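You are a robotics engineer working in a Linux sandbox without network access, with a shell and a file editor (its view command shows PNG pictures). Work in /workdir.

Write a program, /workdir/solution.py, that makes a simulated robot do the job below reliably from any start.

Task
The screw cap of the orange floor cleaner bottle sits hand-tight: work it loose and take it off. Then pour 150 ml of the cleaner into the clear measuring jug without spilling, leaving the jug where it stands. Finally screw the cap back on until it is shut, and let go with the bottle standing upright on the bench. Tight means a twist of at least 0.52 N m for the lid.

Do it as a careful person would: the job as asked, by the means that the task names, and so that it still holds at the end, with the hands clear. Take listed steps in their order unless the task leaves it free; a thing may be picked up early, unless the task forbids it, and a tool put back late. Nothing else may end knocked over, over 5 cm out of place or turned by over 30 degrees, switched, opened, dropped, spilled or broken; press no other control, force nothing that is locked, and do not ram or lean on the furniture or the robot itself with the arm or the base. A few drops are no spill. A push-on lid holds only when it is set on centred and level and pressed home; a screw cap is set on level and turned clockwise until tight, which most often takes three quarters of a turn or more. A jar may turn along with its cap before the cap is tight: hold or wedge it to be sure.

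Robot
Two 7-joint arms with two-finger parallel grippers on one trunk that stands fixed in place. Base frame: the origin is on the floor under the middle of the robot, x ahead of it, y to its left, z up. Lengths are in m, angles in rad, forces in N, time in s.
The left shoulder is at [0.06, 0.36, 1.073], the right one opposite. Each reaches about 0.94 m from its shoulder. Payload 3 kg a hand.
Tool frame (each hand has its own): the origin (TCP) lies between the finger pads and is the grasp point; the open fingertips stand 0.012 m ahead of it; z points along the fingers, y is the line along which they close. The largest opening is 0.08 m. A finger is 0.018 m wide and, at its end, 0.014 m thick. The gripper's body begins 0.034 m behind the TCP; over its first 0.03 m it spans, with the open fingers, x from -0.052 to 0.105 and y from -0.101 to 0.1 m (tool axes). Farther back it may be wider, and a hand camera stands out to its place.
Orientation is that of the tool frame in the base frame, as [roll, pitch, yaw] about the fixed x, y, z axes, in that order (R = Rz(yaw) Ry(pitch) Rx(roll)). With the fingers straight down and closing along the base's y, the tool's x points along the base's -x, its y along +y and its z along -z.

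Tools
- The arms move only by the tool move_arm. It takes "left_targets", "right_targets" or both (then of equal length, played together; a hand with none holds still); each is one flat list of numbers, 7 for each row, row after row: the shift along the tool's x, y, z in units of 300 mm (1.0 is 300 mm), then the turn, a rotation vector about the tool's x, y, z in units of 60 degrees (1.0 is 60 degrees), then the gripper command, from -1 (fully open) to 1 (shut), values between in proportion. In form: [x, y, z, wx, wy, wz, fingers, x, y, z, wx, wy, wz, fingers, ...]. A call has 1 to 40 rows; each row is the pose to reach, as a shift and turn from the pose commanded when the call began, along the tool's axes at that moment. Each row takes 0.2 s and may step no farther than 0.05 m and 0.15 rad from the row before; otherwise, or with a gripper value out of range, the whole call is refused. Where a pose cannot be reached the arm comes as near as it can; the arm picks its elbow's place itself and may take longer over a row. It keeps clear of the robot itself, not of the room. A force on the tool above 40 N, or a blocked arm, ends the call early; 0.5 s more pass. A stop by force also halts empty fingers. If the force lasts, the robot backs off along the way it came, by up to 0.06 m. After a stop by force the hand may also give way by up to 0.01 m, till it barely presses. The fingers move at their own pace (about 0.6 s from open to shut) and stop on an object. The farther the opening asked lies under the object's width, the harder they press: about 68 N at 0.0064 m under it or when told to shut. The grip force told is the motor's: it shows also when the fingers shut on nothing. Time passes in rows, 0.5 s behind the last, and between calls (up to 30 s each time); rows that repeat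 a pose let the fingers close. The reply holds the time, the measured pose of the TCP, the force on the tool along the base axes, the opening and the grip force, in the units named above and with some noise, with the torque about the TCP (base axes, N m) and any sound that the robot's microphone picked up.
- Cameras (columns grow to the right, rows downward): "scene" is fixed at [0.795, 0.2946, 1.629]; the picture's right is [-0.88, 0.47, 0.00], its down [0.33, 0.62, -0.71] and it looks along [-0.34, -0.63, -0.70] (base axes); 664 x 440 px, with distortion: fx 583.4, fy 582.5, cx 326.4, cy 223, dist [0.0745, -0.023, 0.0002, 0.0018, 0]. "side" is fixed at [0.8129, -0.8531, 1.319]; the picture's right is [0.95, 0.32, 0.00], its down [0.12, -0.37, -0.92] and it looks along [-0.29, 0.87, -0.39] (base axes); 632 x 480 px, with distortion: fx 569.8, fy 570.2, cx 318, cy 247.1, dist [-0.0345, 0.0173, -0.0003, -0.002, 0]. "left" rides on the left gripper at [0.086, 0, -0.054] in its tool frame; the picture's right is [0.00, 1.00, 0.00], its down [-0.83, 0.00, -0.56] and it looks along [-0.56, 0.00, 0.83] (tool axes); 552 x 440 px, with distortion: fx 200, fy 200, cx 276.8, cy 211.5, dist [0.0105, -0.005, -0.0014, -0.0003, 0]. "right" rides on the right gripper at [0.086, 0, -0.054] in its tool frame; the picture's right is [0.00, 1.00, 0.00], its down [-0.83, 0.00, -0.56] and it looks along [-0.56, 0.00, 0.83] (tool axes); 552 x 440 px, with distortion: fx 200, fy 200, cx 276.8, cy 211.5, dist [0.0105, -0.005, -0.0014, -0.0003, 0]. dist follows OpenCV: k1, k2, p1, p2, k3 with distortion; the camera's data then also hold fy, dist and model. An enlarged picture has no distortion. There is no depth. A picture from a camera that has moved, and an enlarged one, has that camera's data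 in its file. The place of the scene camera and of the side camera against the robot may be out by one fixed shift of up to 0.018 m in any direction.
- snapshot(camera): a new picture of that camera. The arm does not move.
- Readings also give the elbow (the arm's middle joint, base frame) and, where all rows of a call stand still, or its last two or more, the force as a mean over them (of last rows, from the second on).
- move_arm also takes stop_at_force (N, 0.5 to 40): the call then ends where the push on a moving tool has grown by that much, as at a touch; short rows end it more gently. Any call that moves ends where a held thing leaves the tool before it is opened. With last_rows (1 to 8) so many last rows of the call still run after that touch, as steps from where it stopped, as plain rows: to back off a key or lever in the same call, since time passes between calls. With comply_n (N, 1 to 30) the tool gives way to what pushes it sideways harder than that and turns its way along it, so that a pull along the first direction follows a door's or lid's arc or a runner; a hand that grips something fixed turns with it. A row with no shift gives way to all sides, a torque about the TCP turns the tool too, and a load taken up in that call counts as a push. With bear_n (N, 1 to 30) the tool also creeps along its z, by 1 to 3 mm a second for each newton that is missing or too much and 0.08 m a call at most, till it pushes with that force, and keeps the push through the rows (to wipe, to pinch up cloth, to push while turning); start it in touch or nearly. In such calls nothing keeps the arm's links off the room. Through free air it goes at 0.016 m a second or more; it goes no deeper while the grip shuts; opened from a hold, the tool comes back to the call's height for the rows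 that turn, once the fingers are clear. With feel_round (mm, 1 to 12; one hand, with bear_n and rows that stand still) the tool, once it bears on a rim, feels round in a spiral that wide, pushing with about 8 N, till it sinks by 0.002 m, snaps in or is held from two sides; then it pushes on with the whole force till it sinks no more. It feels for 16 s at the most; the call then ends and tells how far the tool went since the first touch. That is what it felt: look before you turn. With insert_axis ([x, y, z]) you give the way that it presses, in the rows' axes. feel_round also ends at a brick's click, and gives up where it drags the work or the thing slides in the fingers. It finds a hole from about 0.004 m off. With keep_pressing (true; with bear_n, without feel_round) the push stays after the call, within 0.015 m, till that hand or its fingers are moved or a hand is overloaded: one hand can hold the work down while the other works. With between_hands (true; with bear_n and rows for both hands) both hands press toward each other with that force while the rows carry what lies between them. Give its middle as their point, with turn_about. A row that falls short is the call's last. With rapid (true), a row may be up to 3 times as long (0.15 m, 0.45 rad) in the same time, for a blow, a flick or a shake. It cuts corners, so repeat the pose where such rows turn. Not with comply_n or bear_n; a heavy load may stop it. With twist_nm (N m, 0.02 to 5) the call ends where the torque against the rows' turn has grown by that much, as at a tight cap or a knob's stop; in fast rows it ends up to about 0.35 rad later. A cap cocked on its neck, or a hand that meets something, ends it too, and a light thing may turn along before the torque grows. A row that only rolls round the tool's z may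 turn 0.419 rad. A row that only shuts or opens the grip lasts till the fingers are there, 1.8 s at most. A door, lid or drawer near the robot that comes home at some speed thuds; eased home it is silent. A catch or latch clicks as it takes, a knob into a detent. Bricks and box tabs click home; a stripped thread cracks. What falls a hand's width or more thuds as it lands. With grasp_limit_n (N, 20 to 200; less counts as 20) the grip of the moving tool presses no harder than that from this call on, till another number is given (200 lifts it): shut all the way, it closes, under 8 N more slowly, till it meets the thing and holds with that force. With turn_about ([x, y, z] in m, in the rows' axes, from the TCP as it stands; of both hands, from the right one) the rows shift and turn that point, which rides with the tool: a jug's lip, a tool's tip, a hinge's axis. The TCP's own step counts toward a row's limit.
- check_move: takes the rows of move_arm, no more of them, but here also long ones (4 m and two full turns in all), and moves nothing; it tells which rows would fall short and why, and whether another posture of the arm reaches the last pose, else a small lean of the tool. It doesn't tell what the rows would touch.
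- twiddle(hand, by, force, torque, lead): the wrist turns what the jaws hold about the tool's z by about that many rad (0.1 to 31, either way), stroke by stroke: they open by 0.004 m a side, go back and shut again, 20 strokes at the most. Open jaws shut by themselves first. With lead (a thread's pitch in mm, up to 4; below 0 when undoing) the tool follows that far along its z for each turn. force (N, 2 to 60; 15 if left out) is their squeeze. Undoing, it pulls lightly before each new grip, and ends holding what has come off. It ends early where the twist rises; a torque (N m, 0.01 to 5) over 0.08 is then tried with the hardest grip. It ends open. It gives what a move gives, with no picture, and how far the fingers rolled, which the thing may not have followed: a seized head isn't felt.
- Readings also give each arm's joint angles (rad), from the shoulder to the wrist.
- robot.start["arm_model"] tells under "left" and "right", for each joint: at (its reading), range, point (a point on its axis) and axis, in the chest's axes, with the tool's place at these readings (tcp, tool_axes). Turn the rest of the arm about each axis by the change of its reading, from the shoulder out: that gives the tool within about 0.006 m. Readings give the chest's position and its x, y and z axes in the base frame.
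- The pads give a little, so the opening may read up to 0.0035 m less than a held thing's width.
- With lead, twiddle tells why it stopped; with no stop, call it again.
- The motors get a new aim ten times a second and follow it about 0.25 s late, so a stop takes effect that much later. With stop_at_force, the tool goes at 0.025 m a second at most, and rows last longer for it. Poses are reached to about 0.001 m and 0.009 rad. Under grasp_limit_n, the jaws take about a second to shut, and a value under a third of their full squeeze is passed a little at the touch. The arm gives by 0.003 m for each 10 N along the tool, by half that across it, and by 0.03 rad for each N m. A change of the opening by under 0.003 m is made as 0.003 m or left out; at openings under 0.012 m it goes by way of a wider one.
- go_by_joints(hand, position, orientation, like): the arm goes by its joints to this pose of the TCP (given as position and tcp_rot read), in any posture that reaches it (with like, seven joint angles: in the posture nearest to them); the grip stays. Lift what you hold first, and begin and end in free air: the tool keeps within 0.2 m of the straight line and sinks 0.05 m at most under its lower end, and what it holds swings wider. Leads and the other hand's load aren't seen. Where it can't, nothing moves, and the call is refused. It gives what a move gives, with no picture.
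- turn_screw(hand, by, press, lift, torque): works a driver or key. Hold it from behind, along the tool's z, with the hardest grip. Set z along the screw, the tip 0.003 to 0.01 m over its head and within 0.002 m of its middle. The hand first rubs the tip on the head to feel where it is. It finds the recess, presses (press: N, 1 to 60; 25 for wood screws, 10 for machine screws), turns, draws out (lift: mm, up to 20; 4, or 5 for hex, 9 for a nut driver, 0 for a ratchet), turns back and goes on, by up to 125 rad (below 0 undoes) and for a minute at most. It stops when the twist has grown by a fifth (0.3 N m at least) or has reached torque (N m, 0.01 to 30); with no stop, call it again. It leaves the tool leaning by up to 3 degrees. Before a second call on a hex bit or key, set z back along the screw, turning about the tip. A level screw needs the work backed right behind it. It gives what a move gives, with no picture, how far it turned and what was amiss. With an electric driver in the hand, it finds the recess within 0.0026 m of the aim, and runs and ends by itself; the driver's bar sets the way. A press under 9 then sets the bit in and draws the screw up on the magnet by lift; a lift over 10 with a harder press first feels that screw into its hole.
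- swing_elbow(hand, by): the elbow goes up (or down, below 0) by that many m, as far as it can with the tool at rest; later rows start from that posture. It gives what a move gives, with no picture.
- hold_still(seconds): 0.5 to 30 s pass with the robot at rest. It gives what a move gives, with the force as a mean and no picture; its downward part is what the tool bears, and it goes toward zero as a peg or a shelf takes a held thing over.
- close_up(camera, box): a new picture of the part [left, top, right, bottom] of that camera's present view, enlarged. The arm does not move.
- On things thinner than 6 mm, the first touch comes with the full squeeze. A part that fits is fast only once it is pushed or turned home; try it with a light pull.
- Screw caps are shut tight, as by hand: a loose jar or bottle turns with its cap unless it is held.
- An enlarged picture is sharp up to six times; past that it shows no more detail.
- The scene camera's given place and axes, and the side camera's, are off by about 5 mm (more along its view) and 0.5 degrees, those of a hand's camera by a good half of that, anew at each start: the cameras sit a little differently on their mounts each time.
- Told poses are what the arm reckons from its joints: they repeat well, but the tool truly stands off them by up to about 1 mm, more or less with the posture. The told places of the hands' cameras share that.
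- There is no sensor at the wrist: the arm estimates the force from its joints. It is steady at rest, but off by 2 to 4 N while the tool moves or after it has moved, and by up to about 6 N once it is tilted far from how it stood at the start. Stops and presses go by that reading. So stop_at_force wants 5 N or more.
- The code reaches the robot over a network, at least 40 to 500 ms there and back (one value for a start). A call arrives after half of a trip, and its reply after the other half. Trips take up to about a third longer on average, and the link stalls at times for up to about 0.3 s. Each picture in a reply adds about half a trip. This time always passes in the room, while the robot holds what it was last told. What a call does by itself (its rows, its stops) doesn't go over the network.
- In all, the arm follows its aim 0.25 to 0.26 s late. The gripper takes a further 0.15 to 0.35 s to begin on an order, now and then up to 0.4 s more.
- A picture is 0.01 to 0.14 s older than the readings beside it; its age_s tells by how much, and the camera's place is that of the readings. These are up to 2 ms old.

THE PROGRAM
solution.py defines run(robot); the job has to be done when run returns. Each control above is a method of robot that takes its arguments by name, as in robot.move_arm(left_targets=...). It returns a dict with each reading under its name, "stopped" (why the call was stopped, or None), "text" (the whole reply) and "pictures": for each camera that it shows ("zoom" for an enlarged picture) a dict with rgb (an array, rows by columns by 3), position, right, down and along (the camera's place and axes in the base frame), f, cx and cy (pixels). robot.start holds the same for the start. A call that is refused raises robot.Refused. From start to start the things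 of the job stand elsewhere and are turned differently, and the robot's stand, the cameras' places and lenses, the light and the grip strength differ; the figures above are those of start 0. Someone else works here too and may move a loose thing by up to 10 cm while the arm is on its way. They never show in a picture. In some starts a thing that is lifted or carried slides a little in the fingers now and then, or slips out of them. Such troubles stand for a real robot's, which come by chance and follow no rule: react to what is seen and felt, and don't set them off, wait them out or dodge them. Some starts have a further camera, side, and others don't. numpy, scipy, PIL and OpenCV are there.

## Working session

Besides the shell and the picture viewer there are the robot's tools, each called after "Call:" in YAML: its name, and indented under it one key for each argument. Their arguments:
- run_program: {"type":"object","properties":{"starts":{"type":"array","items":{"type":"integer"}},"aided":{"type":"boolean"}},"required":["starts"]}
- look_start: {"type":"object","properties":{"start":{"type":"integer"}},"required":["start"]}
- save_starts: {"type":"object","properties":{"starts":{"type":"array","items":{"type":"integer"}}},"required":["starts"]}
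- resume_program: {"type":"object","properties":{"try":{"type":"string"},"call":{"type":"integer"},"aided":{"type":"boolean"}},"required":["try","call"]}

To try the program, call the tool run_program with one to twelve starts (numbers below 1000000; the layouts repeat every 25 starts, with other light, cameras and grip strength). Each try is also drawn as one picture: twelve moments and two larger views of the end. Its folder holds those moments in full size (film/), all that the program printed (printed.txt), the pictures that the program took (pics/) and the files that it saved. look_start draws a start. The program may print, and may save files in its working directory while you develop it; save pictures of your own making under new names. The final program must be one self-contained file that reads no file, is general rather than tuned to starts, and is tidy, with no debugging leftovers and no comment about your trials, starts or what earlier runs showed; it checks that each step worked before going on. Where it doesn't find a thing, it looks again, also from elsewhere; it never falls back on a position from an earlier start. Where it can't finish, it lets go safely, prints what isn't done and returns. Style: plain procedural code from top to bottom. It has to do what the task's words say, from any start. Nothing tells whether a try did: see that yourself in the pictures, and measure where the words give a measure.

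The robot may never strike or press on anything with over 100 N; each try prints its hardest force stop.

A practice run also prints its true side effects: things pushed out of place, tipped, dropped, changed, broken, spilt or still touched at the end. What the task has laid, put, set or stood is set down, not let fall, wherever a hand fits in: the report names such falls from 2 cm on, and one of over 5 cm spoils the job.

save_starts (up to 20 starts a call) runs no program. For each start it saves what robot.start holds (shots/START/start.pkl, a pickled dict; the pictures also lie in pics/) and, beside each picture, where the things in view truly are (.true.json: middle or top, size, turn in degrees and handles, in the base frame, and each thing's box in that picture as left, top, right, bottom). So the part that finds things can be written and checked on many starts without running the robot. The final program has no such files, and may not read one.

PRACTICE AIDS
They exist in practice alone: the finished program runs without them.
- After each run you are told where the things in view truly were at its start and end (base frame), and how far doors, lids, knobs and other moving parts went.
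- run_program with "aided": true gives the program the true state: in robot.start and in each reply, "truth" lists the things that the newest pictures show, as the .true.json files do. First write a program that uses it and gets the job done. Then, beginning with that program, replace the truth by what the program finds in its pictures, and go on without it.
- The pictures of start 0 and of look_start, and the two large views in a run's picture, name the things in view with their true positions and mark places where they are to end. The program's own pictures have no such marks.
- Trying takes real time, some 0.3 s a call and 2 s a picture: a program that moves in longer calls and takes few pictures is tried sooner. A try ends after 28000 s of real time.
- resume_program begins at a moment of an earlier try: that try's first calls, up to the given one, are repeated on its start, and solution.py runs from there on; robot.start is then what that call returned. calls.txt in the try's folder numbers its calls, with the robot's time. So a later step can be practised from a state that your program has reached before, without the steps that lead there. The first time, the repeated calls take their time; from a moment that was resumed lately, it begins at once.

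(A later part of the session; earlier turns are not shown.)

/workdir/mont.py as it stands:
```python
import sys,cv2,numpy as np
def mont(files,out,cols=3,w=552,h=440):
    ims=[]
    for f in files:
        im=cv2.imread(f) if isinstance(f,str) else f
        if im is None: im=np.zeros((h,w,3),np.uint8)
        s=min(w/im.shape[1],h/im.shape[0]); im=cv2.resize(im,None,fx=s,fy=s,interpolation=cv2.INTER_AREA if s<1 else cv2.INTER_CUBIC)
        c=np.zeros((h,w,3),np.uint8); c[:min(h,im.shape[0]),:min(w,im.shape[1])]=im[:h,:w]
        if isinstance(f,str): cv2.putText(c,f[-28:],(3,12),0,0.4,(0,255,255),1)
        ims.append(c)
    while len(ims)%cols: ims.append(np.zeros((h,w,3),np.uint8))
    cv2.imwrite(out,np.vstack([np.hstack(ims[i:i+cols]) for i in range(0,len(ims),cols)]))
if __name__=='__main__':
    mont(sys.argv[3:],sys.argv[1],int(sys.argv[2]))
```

View /workdir/v/a.png

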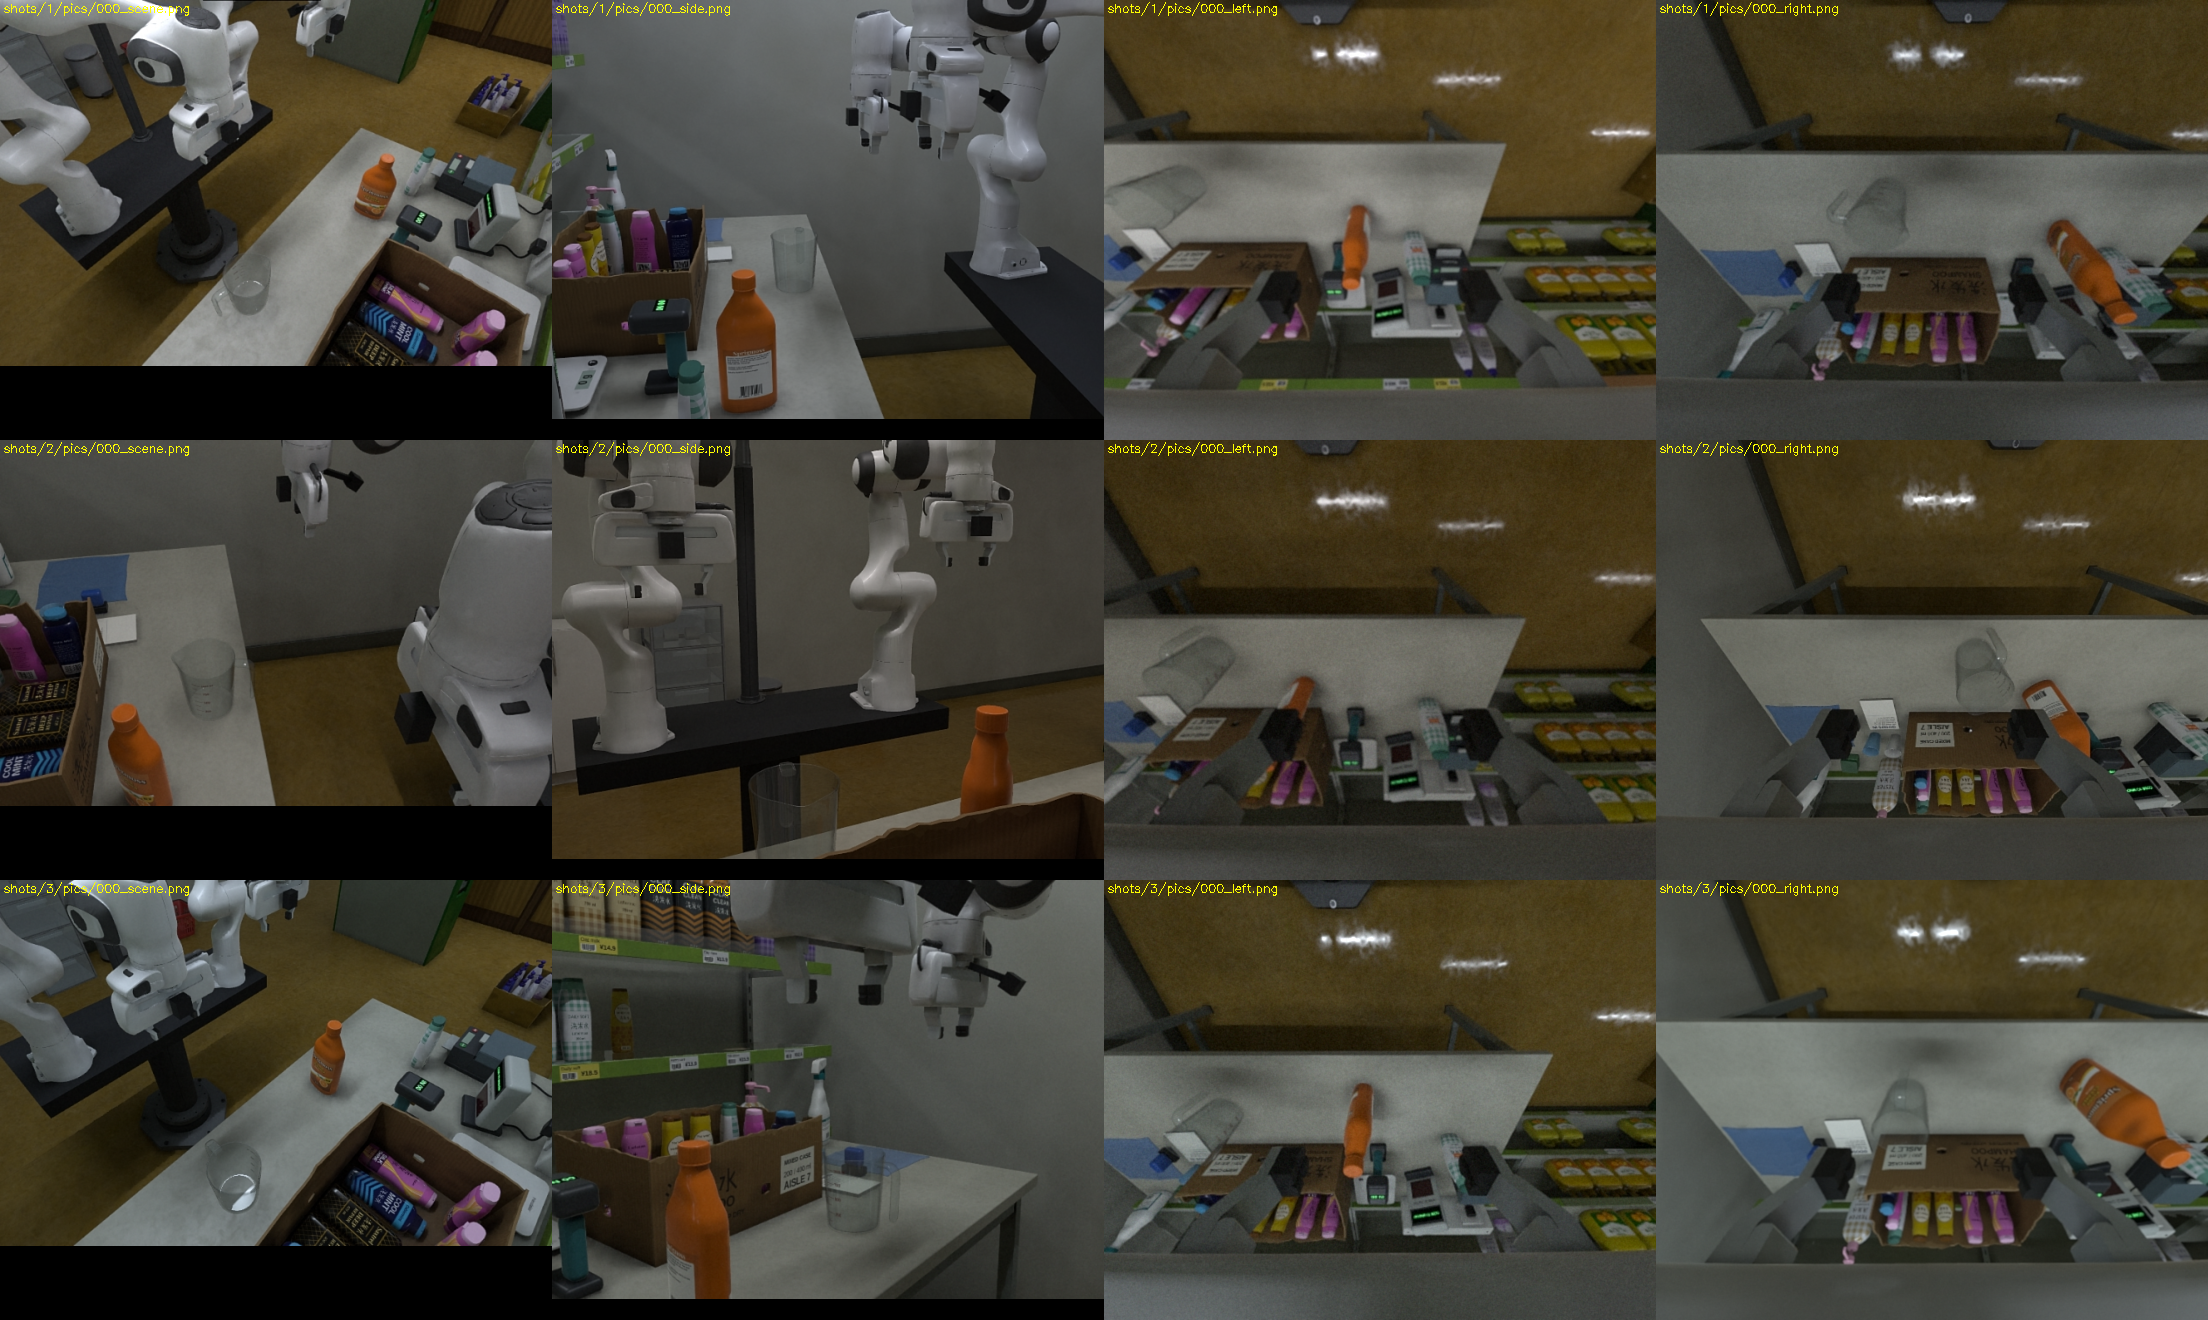

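View /workdir/v/b.png

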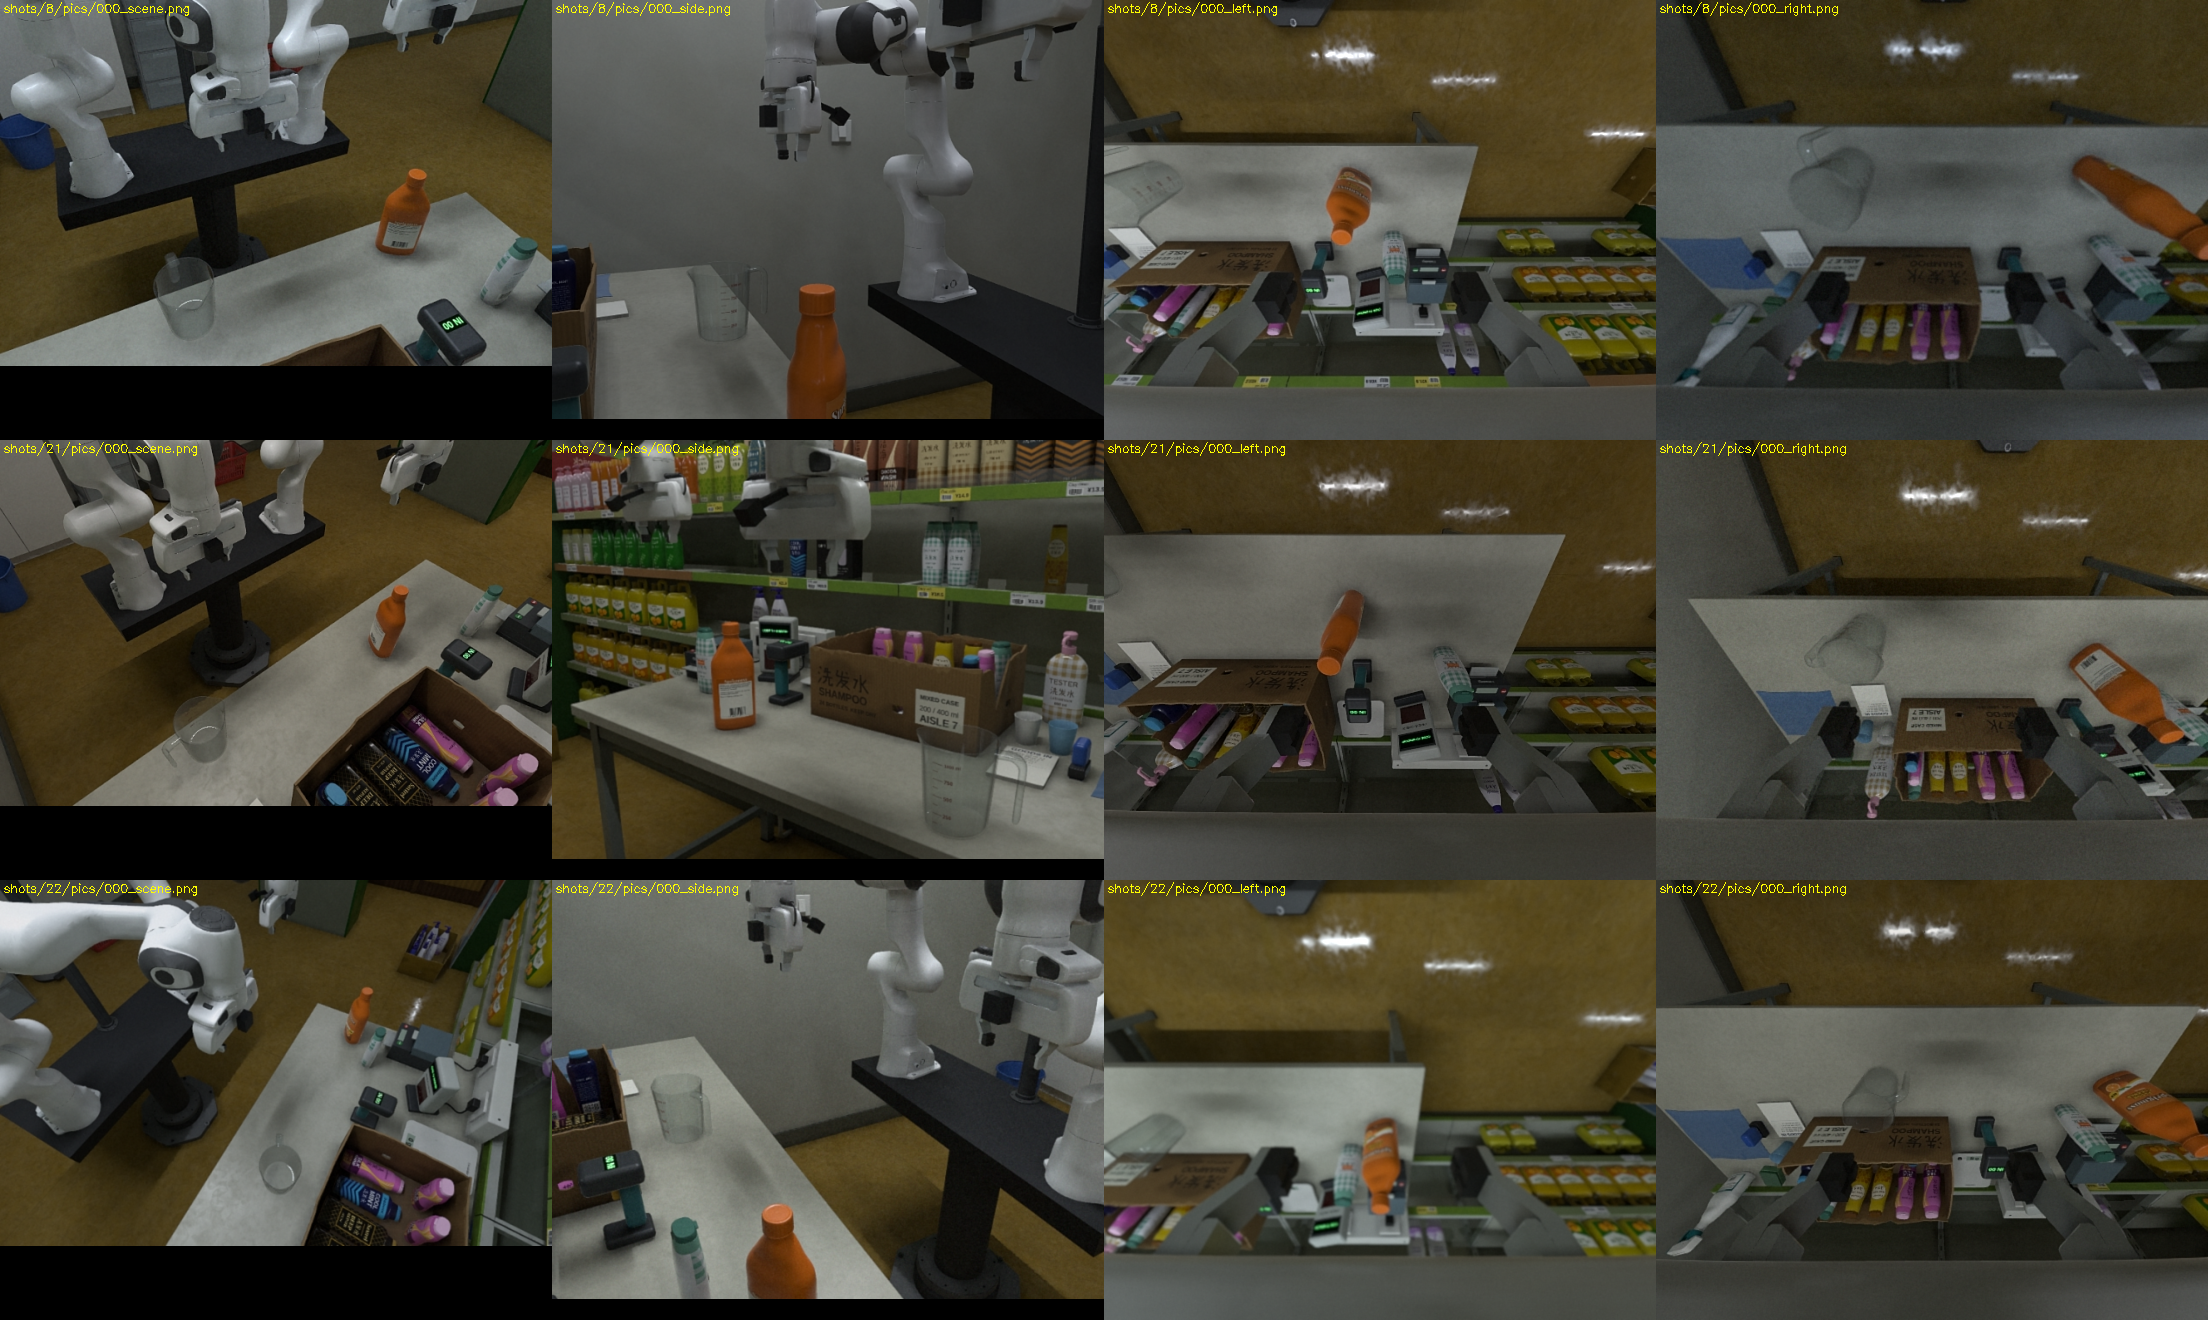

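```bash
cd /workdir; cat > lib0.py <<'E'
import numpy as np, cv2, pickle, time
from scipy.spatial.transform import Rotation as Rot
def rv(v): return Rot.from_rotvec(np.asarray(v,float)).as_matrix()
def Rz(a): return rv([0,0,a])
def tool(yaw,pitch,roll=0.0):
    "fingers head toward yaw, pitch below the level (pi/2 = straight down), camera underneath"
    level=np.array([[0,0,1.],[0,1,0],[-1,0,0]])
    return Rz(yaw)@rv([0,pitch,0])@level@Rz(roll)
def meas(r,h): return np.array(r[h+'_position'],float),Rot.from_euler('xyz',r[h+'_tcp_rot']).as_matrix()
class S: pass
def init(robot):
    S.robot=robot; S.last=robot.start
    S.cmd={h:meas(robot.start,h) for h in('left','right')}
    S.grip={h:(-1.0 if robot.start[h+'_width']>0.075 else 1.0) for h in('left','right')}
    S.n=0
def rows_for(h,poses,grip):
    p0,R0=S.cmd[h]; out=[]
    for p,R in poses:
        out+=list(R0.T@(p-p0)/0.3)+list(Rot.from_matrix(R0.T@R).as_rotvec()/(np.pi/3))+[grip]
    return [float(x) for x in out]
def line(a,b,step=0.03,turn=0.12):
    d=Rot.from_matrix(a[1].T@b[1]).as_rotvec()
    n=int(max(1,np.ceil(np.linalg.norm(b[0]-a[0])/step),np.ceil(np.linalg.norm(d)/turn)))
    return [(a[0]+(b[0]-a[0])*k/n,a[1]@rv(d*k/n)) for k in range(1,n+1)]
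def play(h,poses,grip=None,**kw):
    if grip is not None: S.grip[h]=grip
    for i in range(0,len(poses),20):
        part=poses[i:i+20]
        r=S.robot.move_arm(**{h+'_targets':rows_for(h,part,S.grip[h])},**kw); S.last=r
        S.cmd[h]=part[-1]
        if r['stopped']:
            S.cmd[h]=meas(r,h); print('STOP',r['stopped']); break
    return r
def go(h,p,R=None,grip=None,step=0.03,turn=0.12,**kw):
    R=S.cmd[h][1] if R is None else R
    r=play(h,line(S.cmd[h],(np.array(p,float),R),step,turn),grip,**kw)
    q,Q=meas(r,h); e=np.linalg.norm(q-p); a=np.linalg.norm(Rot.from_matrix(Q.T@R).as_rotvec())
    print(f"{h} t={r['t']} at {q} err {e*1000:.1f}mm {a:.3f} F {r[h+'_contact_force']} T {r[h+'_wrist_torque']} w {r[h+'_width']} q {r[h+'_joint angles']}")
    return r
def truth(r,name):
    for t in r['truth']:
        if t['name']==name: return t
def keep(tag,r):
    pickle.dump(r,open(f'{S.n:03d}_{tag}.pkl','wb')); S.n+=1
E
cat > e1.py <<'E'
def run(robot):
    init(robot)
    print(robot.start['truth'])
    b=np.array(truth(robot.start,'floor cleaner bottle')['centre']); j=np.array(truth(robot.start,'measuring jug')['centre'])
    r=go('left',[b[0]-0.05,b[1],1.12],tool(0,np.pi/2)); print(r['text']); print(r.keys(), r['pictures'].keys())
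    keep('l',robot.snapshot(camera='left'))
    r=robot.close_up(camera='left',box=[176,130,376,290]); keep('lz',r); print(r['text'],{k:(v if k!='rgb' else v.shape) for k,v in r['pictures']['zoom'].items()})
    r=go('right',[j[0]-0.03,j[1],1.08],tool(0,np.pi/2))
    keep('r',robot.snapshot(camera='right'))
    r=robot.close_up(camera='right',box=[176,110,376,270]); keep('rz',r)
    r=go('right',[j[0]-0.18,j[1],1.0],tool(0,np.pi/4))
    keep('r',robot.snapshot(camera='right'))
    r=robot.close_up(camera='right',box=[176,130,376,330]); keep('rz',r)
    r=go('left',[b[0]-0.2,b[1],1.03],tool(0,np.pi/4))
    keep('l',robot.snapshot(camera='left'))
    r=robot.close_up(camera='left',box=[156,100,396,340]); keep('lz',r)
    print(robot.check_move(left_targets=rows_for('left',[(np.array([0.95,0,1.0]),tool(0,np.pi/2))],-1)))
E
cat lib0.py e1.py > solution.py
```

```text
(no output)
```

Call:
run_program:
  starts: [10]
  aided: true

```text
start 10: the program ran to its end; ended at 10 s after 13 calls; force stops 0; side effects: none; picture: runs/003_start10/film.png
truly, at the start (base frame, m): floor cleaner bottle middle [0.697, 0.105, 0.884], turned -105.0 degrees; measuring jug middle [0.763, -0.276, 0.832], turned 123.0 degrees; lid middle [0.697, 0.105, 0.999], turned -105.0 degrees; returned shampoo flip lid middle [0.915, 0.385, 0.945], turned to -0.0 degrees (shut 0.0, open 150.0)
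truly, at the end (base frame, m): floor cleaner bottle middle [0.697, 0.105, 0.884], turned -105.0 degrees; measuring jug middle [0.763, -0.276, 0.832], turned 123.0 degrees; lid middle [0.697, 0.105, 0.999], turned -105.0 degrees; blue shampoo flip lid middle [1.01, -0.373, 0.95], turned to -0.0 degrees (shut 0.0, open 150.0)
truly, parts that move: returned shampoo flip lid turns from 0 (shut) to 150 (open) degrees: -0 at the start, -0 to -0 on the way, -0 at the end; blue shampoo flip lid turns from 0 (shut) to 150 (open) degrees: -0 at the start, -0 to -0 on the way, -0 at the end; pink shampoo flip lid turns from 0 (shut) to 150 (open) degrees: -0 at the start, -0 to -0 on the way, -0 at the end; scanner trigger slides from 0 (shut) to 5 (open) mm: -0 at the start, -0 to -0 on the way, -0 at the end
25]
right_elbow: [0.052, -0.349, 1.3991]
left joints allow a turn about the tool's z of: [4.189, -1.571]
chest position: [0.0, 0.0001, 1.073]
chest axes: [[1.0, 0.0, 0.0001], [0.0, 1.0, -0.0001], [-0.0001, 0.0001, 1.0]]
dict_keys(['stopped', 'text', 't', 'left_position', 'left_tcp_rot', 'left_contact_force', 'left_wrist_torque', 'left_width', 'left_grasp_force', 'left_joint angles', 'left_elbow', 'right_position', 'right_tcp_rot', 'right_contact_force', 'right_wrist_torque', 'right_width', 'right_grasp_force', 'right_joint angles', 'right_elbow', "left joints allow a turn about the tool's z of", 'chest position', 'chest axes', 'truth', 'pictures']) dict_keys([])
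2.77 times; it has an f, cx and cy of its own {'position': array([0.5609, 0.1045, 1.1741]), 'right': array([-2.e-04,  1.e+00, -2.e-04]), 'down': array([8.279e-01, 3.000e-04, 5.609e-01]), 'along': array([ 0.5609, -0.    , -0.8279]), 'f': 553.3, 'cx': 277.9, 'cy': 225.0, 'age_s': 0.048, 'rgb': (443, 552, 3)}
right t=4.3 at [ 0.7334 -0.2767  1.0803] err 0.9mm 0.002 F [-0.4, 0.4, -0.4] T [-0.06, 0.05, 0.08] w 0.0799 q [0.084, 0.407, 0.049, 1.487, -0.019, 1.25, 0.134]
right t=7.2 at [ 0.5822 -0.2763  0.9997] err 0.9mm 0.006 F [-2.5, 1.6, -1.4] T [0.08, -0.27, 0.05] w 0.0799 q [-0.033, -0.019, 0.047, 2.382, -2.028, 0.009, 2.04]
left t=9.3 at [0.4961 0.1055 1.0298] err 1.0mm 0.003 F [2.3, 2.1, 0.0] T [-0.2, -0.06, -0.26] w 0.0799 q [0.024, -0.243, 0.464, 2.58, -1.281, 0.258, 1.693]
{'stopped': None, 'text': 'left hand would fall short: row 1 (row 1: the arm is stretched; short by 0.127 m and 0.209 rad; no clear posture reaches the last pose from here)', 'left hand would fall short': 'row 1 (row 1: the arm is stretched; short by 0.127 m and 0.209 rad; no clear posture reaches the last pose from here)', 'truth': [{'name': 'floor cleaner bottle', 'centre': [0.697, 0.105, 0.884], 'size': [0.1, 0.062, 0.248], 'yaw': -105.0, 'tilt': 0, 'foot_top_z': [0.76, 1.008]}, {'name': 'measuring jug', 'centre': [0.763, -0.276, 0.832], 'size': [0.173, 0.12, 0.145], 'yaw': 123.0, 'tilt': 0, 'foot_top_z': [0.76, 0.905], 'handles': [[0.719, -0.209, 0.84]]}, {'name': 'lid', 'centre': [0.697, 0.105, 0.999], 'size': [0.04, 0.04, 0.024], 'yaw': -105.0, 'tilt': 0, 'foot_top_z': [0.987, 1.011]}, {'name': 'blue shampoo flip lid', 'centre': [1.01, -0.373, 0.95], 'handles': [[1.011, -0.388, 0.952]], 'moves': 'turns', 'axis': [-1.0, -0.09, 0.0], 'pivot': [1.009, -0.357, 0.945], 'now': -0.0, 'shut_open': [0.0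, 150.0]}], 'pictures': {}}
```

```bash
cd /workdir; ls -R runs/003_start10 | head -60; cat runs/003_start10/calls.txt; head -c 1500 runs/003_start10/printed.txt; python3 mont.py v/a.png 4 runs/003_start10/pics/0*.png
```

```text
runs/003_start10:
000_l.pkl
001_lz.pkl
002_r.pkl
003_rz.pkl
004_r.pkl
005_rz.pkl
006_l.pkl
007_lz.pkl
calls.txt
film
film.png
pics
printed.txt
solution.py

runs/003_start10/film:
00_0s.png
01_0s.png
02_0s.png
03_7s.png
04_7s.png
05_7s.png
06_7s.png
07_7s.png
08_7s.png
09_10s.png
10_10s.png
11_10s.png

runs/003_start10/pics:
000_left.json
000_left.png
000_right.json
000_right.png
000_scene.json
000_scene.png
000_side.json
000_side.png
002_left.json
002_left.png
003_zoom.json
003_zoom.png
005_right.json
005_right.png
006_zoom.json
006_zoom.png
009_right.json
009_right.png
010_zoom.json
010_zoom.png
012_left.json
012_left.png
013_zoom.json
013_zoom.png
1 1.6 s move_arm
2 1.6 s snapshot
3 1.7 s close_up
4 4.3 s move_arm
5 4.4 s snapshot
6 4.5 s close_up
7 7.2 s move_arm
8 7.2 s snapshot
9 7.3 s close_up
10 9.3 s move_arm
11 9.4 s snapshot
12 9.5 s close_up
13 9.6 s check_move
[{'name': 'floor cleaner bottle', 'centre': [0.697, 0.105, 0.884], 'size': [0.1, 0.062, 0.248], 'yaw': -105.0, 'tilt': 0, 'foot_top_z': [0.76, 1.008]}, {'name': 'measuring jug', 'centre': [0.763, -0.276, 0.832], 'size': [0.173, 0.12, 0.145], 'yaw': 123.0, 'tilt': 0, 'foot_top_z': [0.76, 0.905], 'handles': [[0.719, -0.209, 0.84]]}, {'name': 'lid', 'centre': [0.697, 0.105, 0.999], 'size': [0.04, 0.04, 0.024], 'yaw': -105.0, 'tilt': 0, 'foot_top_z': [0.987, 1.011]}, {'name': 'returned shampoo flip lid', 'centre': [0.915, 0.385, 0.945], 'handles': [[0.898, 0.385, 0.947]], 'moves': 'turns', 'axis': [0.0, 1.0, 0.0], 'pivot': [0.931, 0.385, 0.94], 'now': -0.0, 'shut_open': [0.0, 150.0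]}]
left t=1.6 at [0.6476 0.1053 1.1201] err 0.7mm 0.003 F [-0.3, 0.8, -0.9] T [-0.17, -0.03, -0.05] w 0.0799 q [0.237, 0.265, 0.197, 1.597, -0.056, 1.286, 0.443]
t: 1.6
left_position: [0.6476, 0.1053, 1.1201]
left_tcp_rot: [3.14, -0.002, 3.141]
left_contact_force: [-0.3, 0.8, -0.9]
left_wrist_torque: [-0.17, -0.03, -0.05]
left_width: 0.0799
left_grasp_force: 0.0
left_joint angles: [0.237, 0.265, 0.197, 1.597, -0.056, 1.286, 0.443]
left_elbow: [0.213, 0.306, 1.357]
right_position: [0.5032, -0.1936, 1.2454]
right_tcp_rot: [-3.141, 0.0, 3.142]
right_contact_force: [-0.9, 0.7, -1.7]
right_wrist_torque: [-0.03, -0.09, -0.01]
right_width: 0.0799
right_grasp_force: 0.1
right_joint angles: [0.187, -0.271, 0.147, 1.915, 0.038, 1.494, 0.325]
right_elbow: [0.052, -0.349, 1.3991]
left joints allow a turn about the
```

View /workdir/v/a.png

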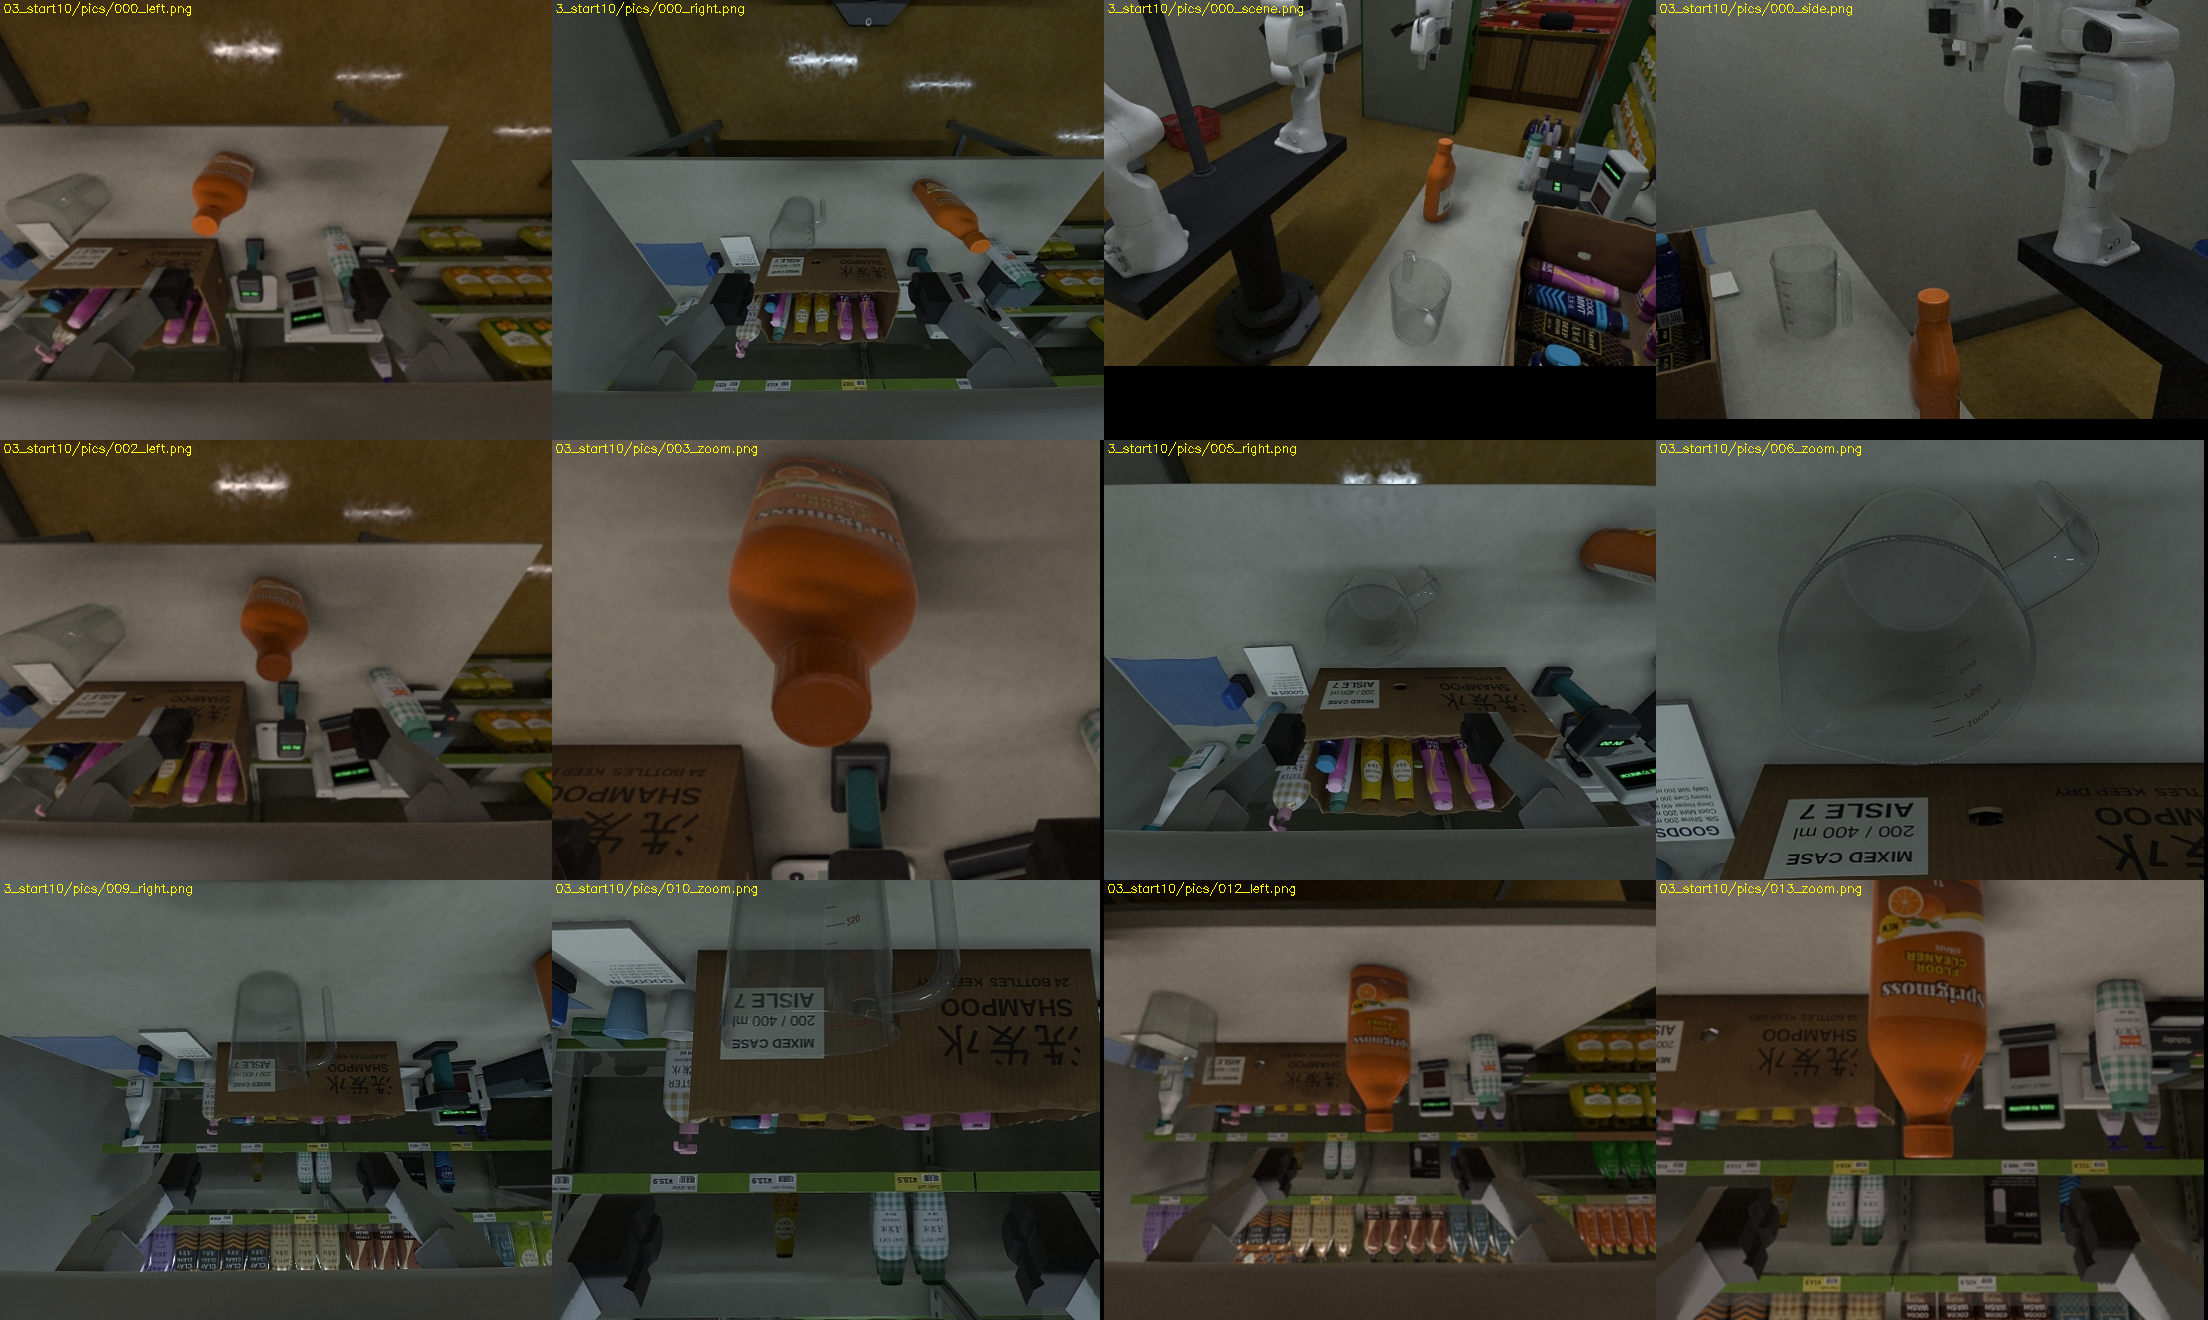

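```bash
cd /workdir; cat > geo.py <<'E'
import numpy as np,cv2,pickle,json,glob
def project(c,P):
    P=np.asarray(P,float)-np.asarray(c['position'])
    z=P@np.asarray(c['along']); x=P@np.asarray(c['right'])/z; y=P@np.asarray(c['down'])/z
    if 'dist' in c:
        k1,k2,p1,p2,k3=c['dist']; r2=x*x+y*y; g=1+r2*(k1+r2*(k2+r2*k3))
        x,y=x*g+2*p1*x*y+p2*(r2+2*x*x),y*g+p1*(r2+2*y*y)+2*p2*x*y
    return np.stack([c['cx']+c['f']*x,c['cy']+c.get('fy',c['f'])*y],-1)
def start(i): return pickle.load(open(f'shots/{i}/start.pkl','rb'))
def things(i):
    th={}
    for f in glob.glob(f'shots/{i}/pics/*.true.json'):
        for t in json.load(open(f))['things']: th[t['name']]=t
    return th
def pic(path):
    c=json.load(open(path.replace('.png','.json'))); c['rgb']=cv2.imread(path)[:,:,::-1].copy()
    for k in('position','right','down','along'): c[k]=np.array(c[k])
    return c
def ortho(c,z,xs,ys):
    X,Y=np.meshgrid(xs,ys,indexing='ij'); uv=project(c,np.stack([X,Y,np.full_like(X,z)],-1)).astype(np.float32)
    return cv2.remap(c['rgb'],uv[...,0],uv[...,1],cv2.INTER_LINEAR)
E
python3 - <<'E'
from geo import *
from mont import mont
xs=np.arange(1.1,0.45,-0.003); ys=np.arange(0.75,-0.9,-0.003)
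ims=[]
for i in range(25):
    s=start(i); a=ortho(s['pictures']['left'],0.76,xs,ys); b=ortho(s['pictures']['right'],0.76,xs,ys)
    mid=(s['left_position'][1]+s['right_position'][1])/2
    o=np.where((ys>mid)[None,:,None],a,b)[:,:,::-1].copy()
    g=o.astype(float); sat=(g.max(2)-g.min(2))/(g.max(2)+1)
    col=np.median(sat[:,150:400],1); e=xs[np.where((col<0.3)&(xs<0.75))[0].max()]
    print(i,round(e,3),end='; ')
    for x in(0.6,0.7,0.8,0.9): o[int((1.1-x)/0.003),::4]=(0,255,255)
    for y in(-0.4,0,0.4): o[::4,int((0.75-y)/0.003)]=(0,255,255)
    cv2.putText(o,str(i),(5,200),0,0.6,(255,255,255),2)
    ims.append(o)
mont(ims[:24],'v/a.png',4,550,217)
E
```

```text
0 0.602; 1 0.554; 2 0.65; 3 0.599; 4 0.605; 5 0.647; 6 0.599; 7 0.602; 8 0.554; 9 0.593; 10 0.602; 11 0.557; 12 0.602; 13 0.554; 14 0.605; 15 0.452; 16 0.605; 17 0.605; 18 0.647; 19 0.554; 20 0.602; 21 0.452; 22 0.611; 23 0.602; 24 0.611; 
```

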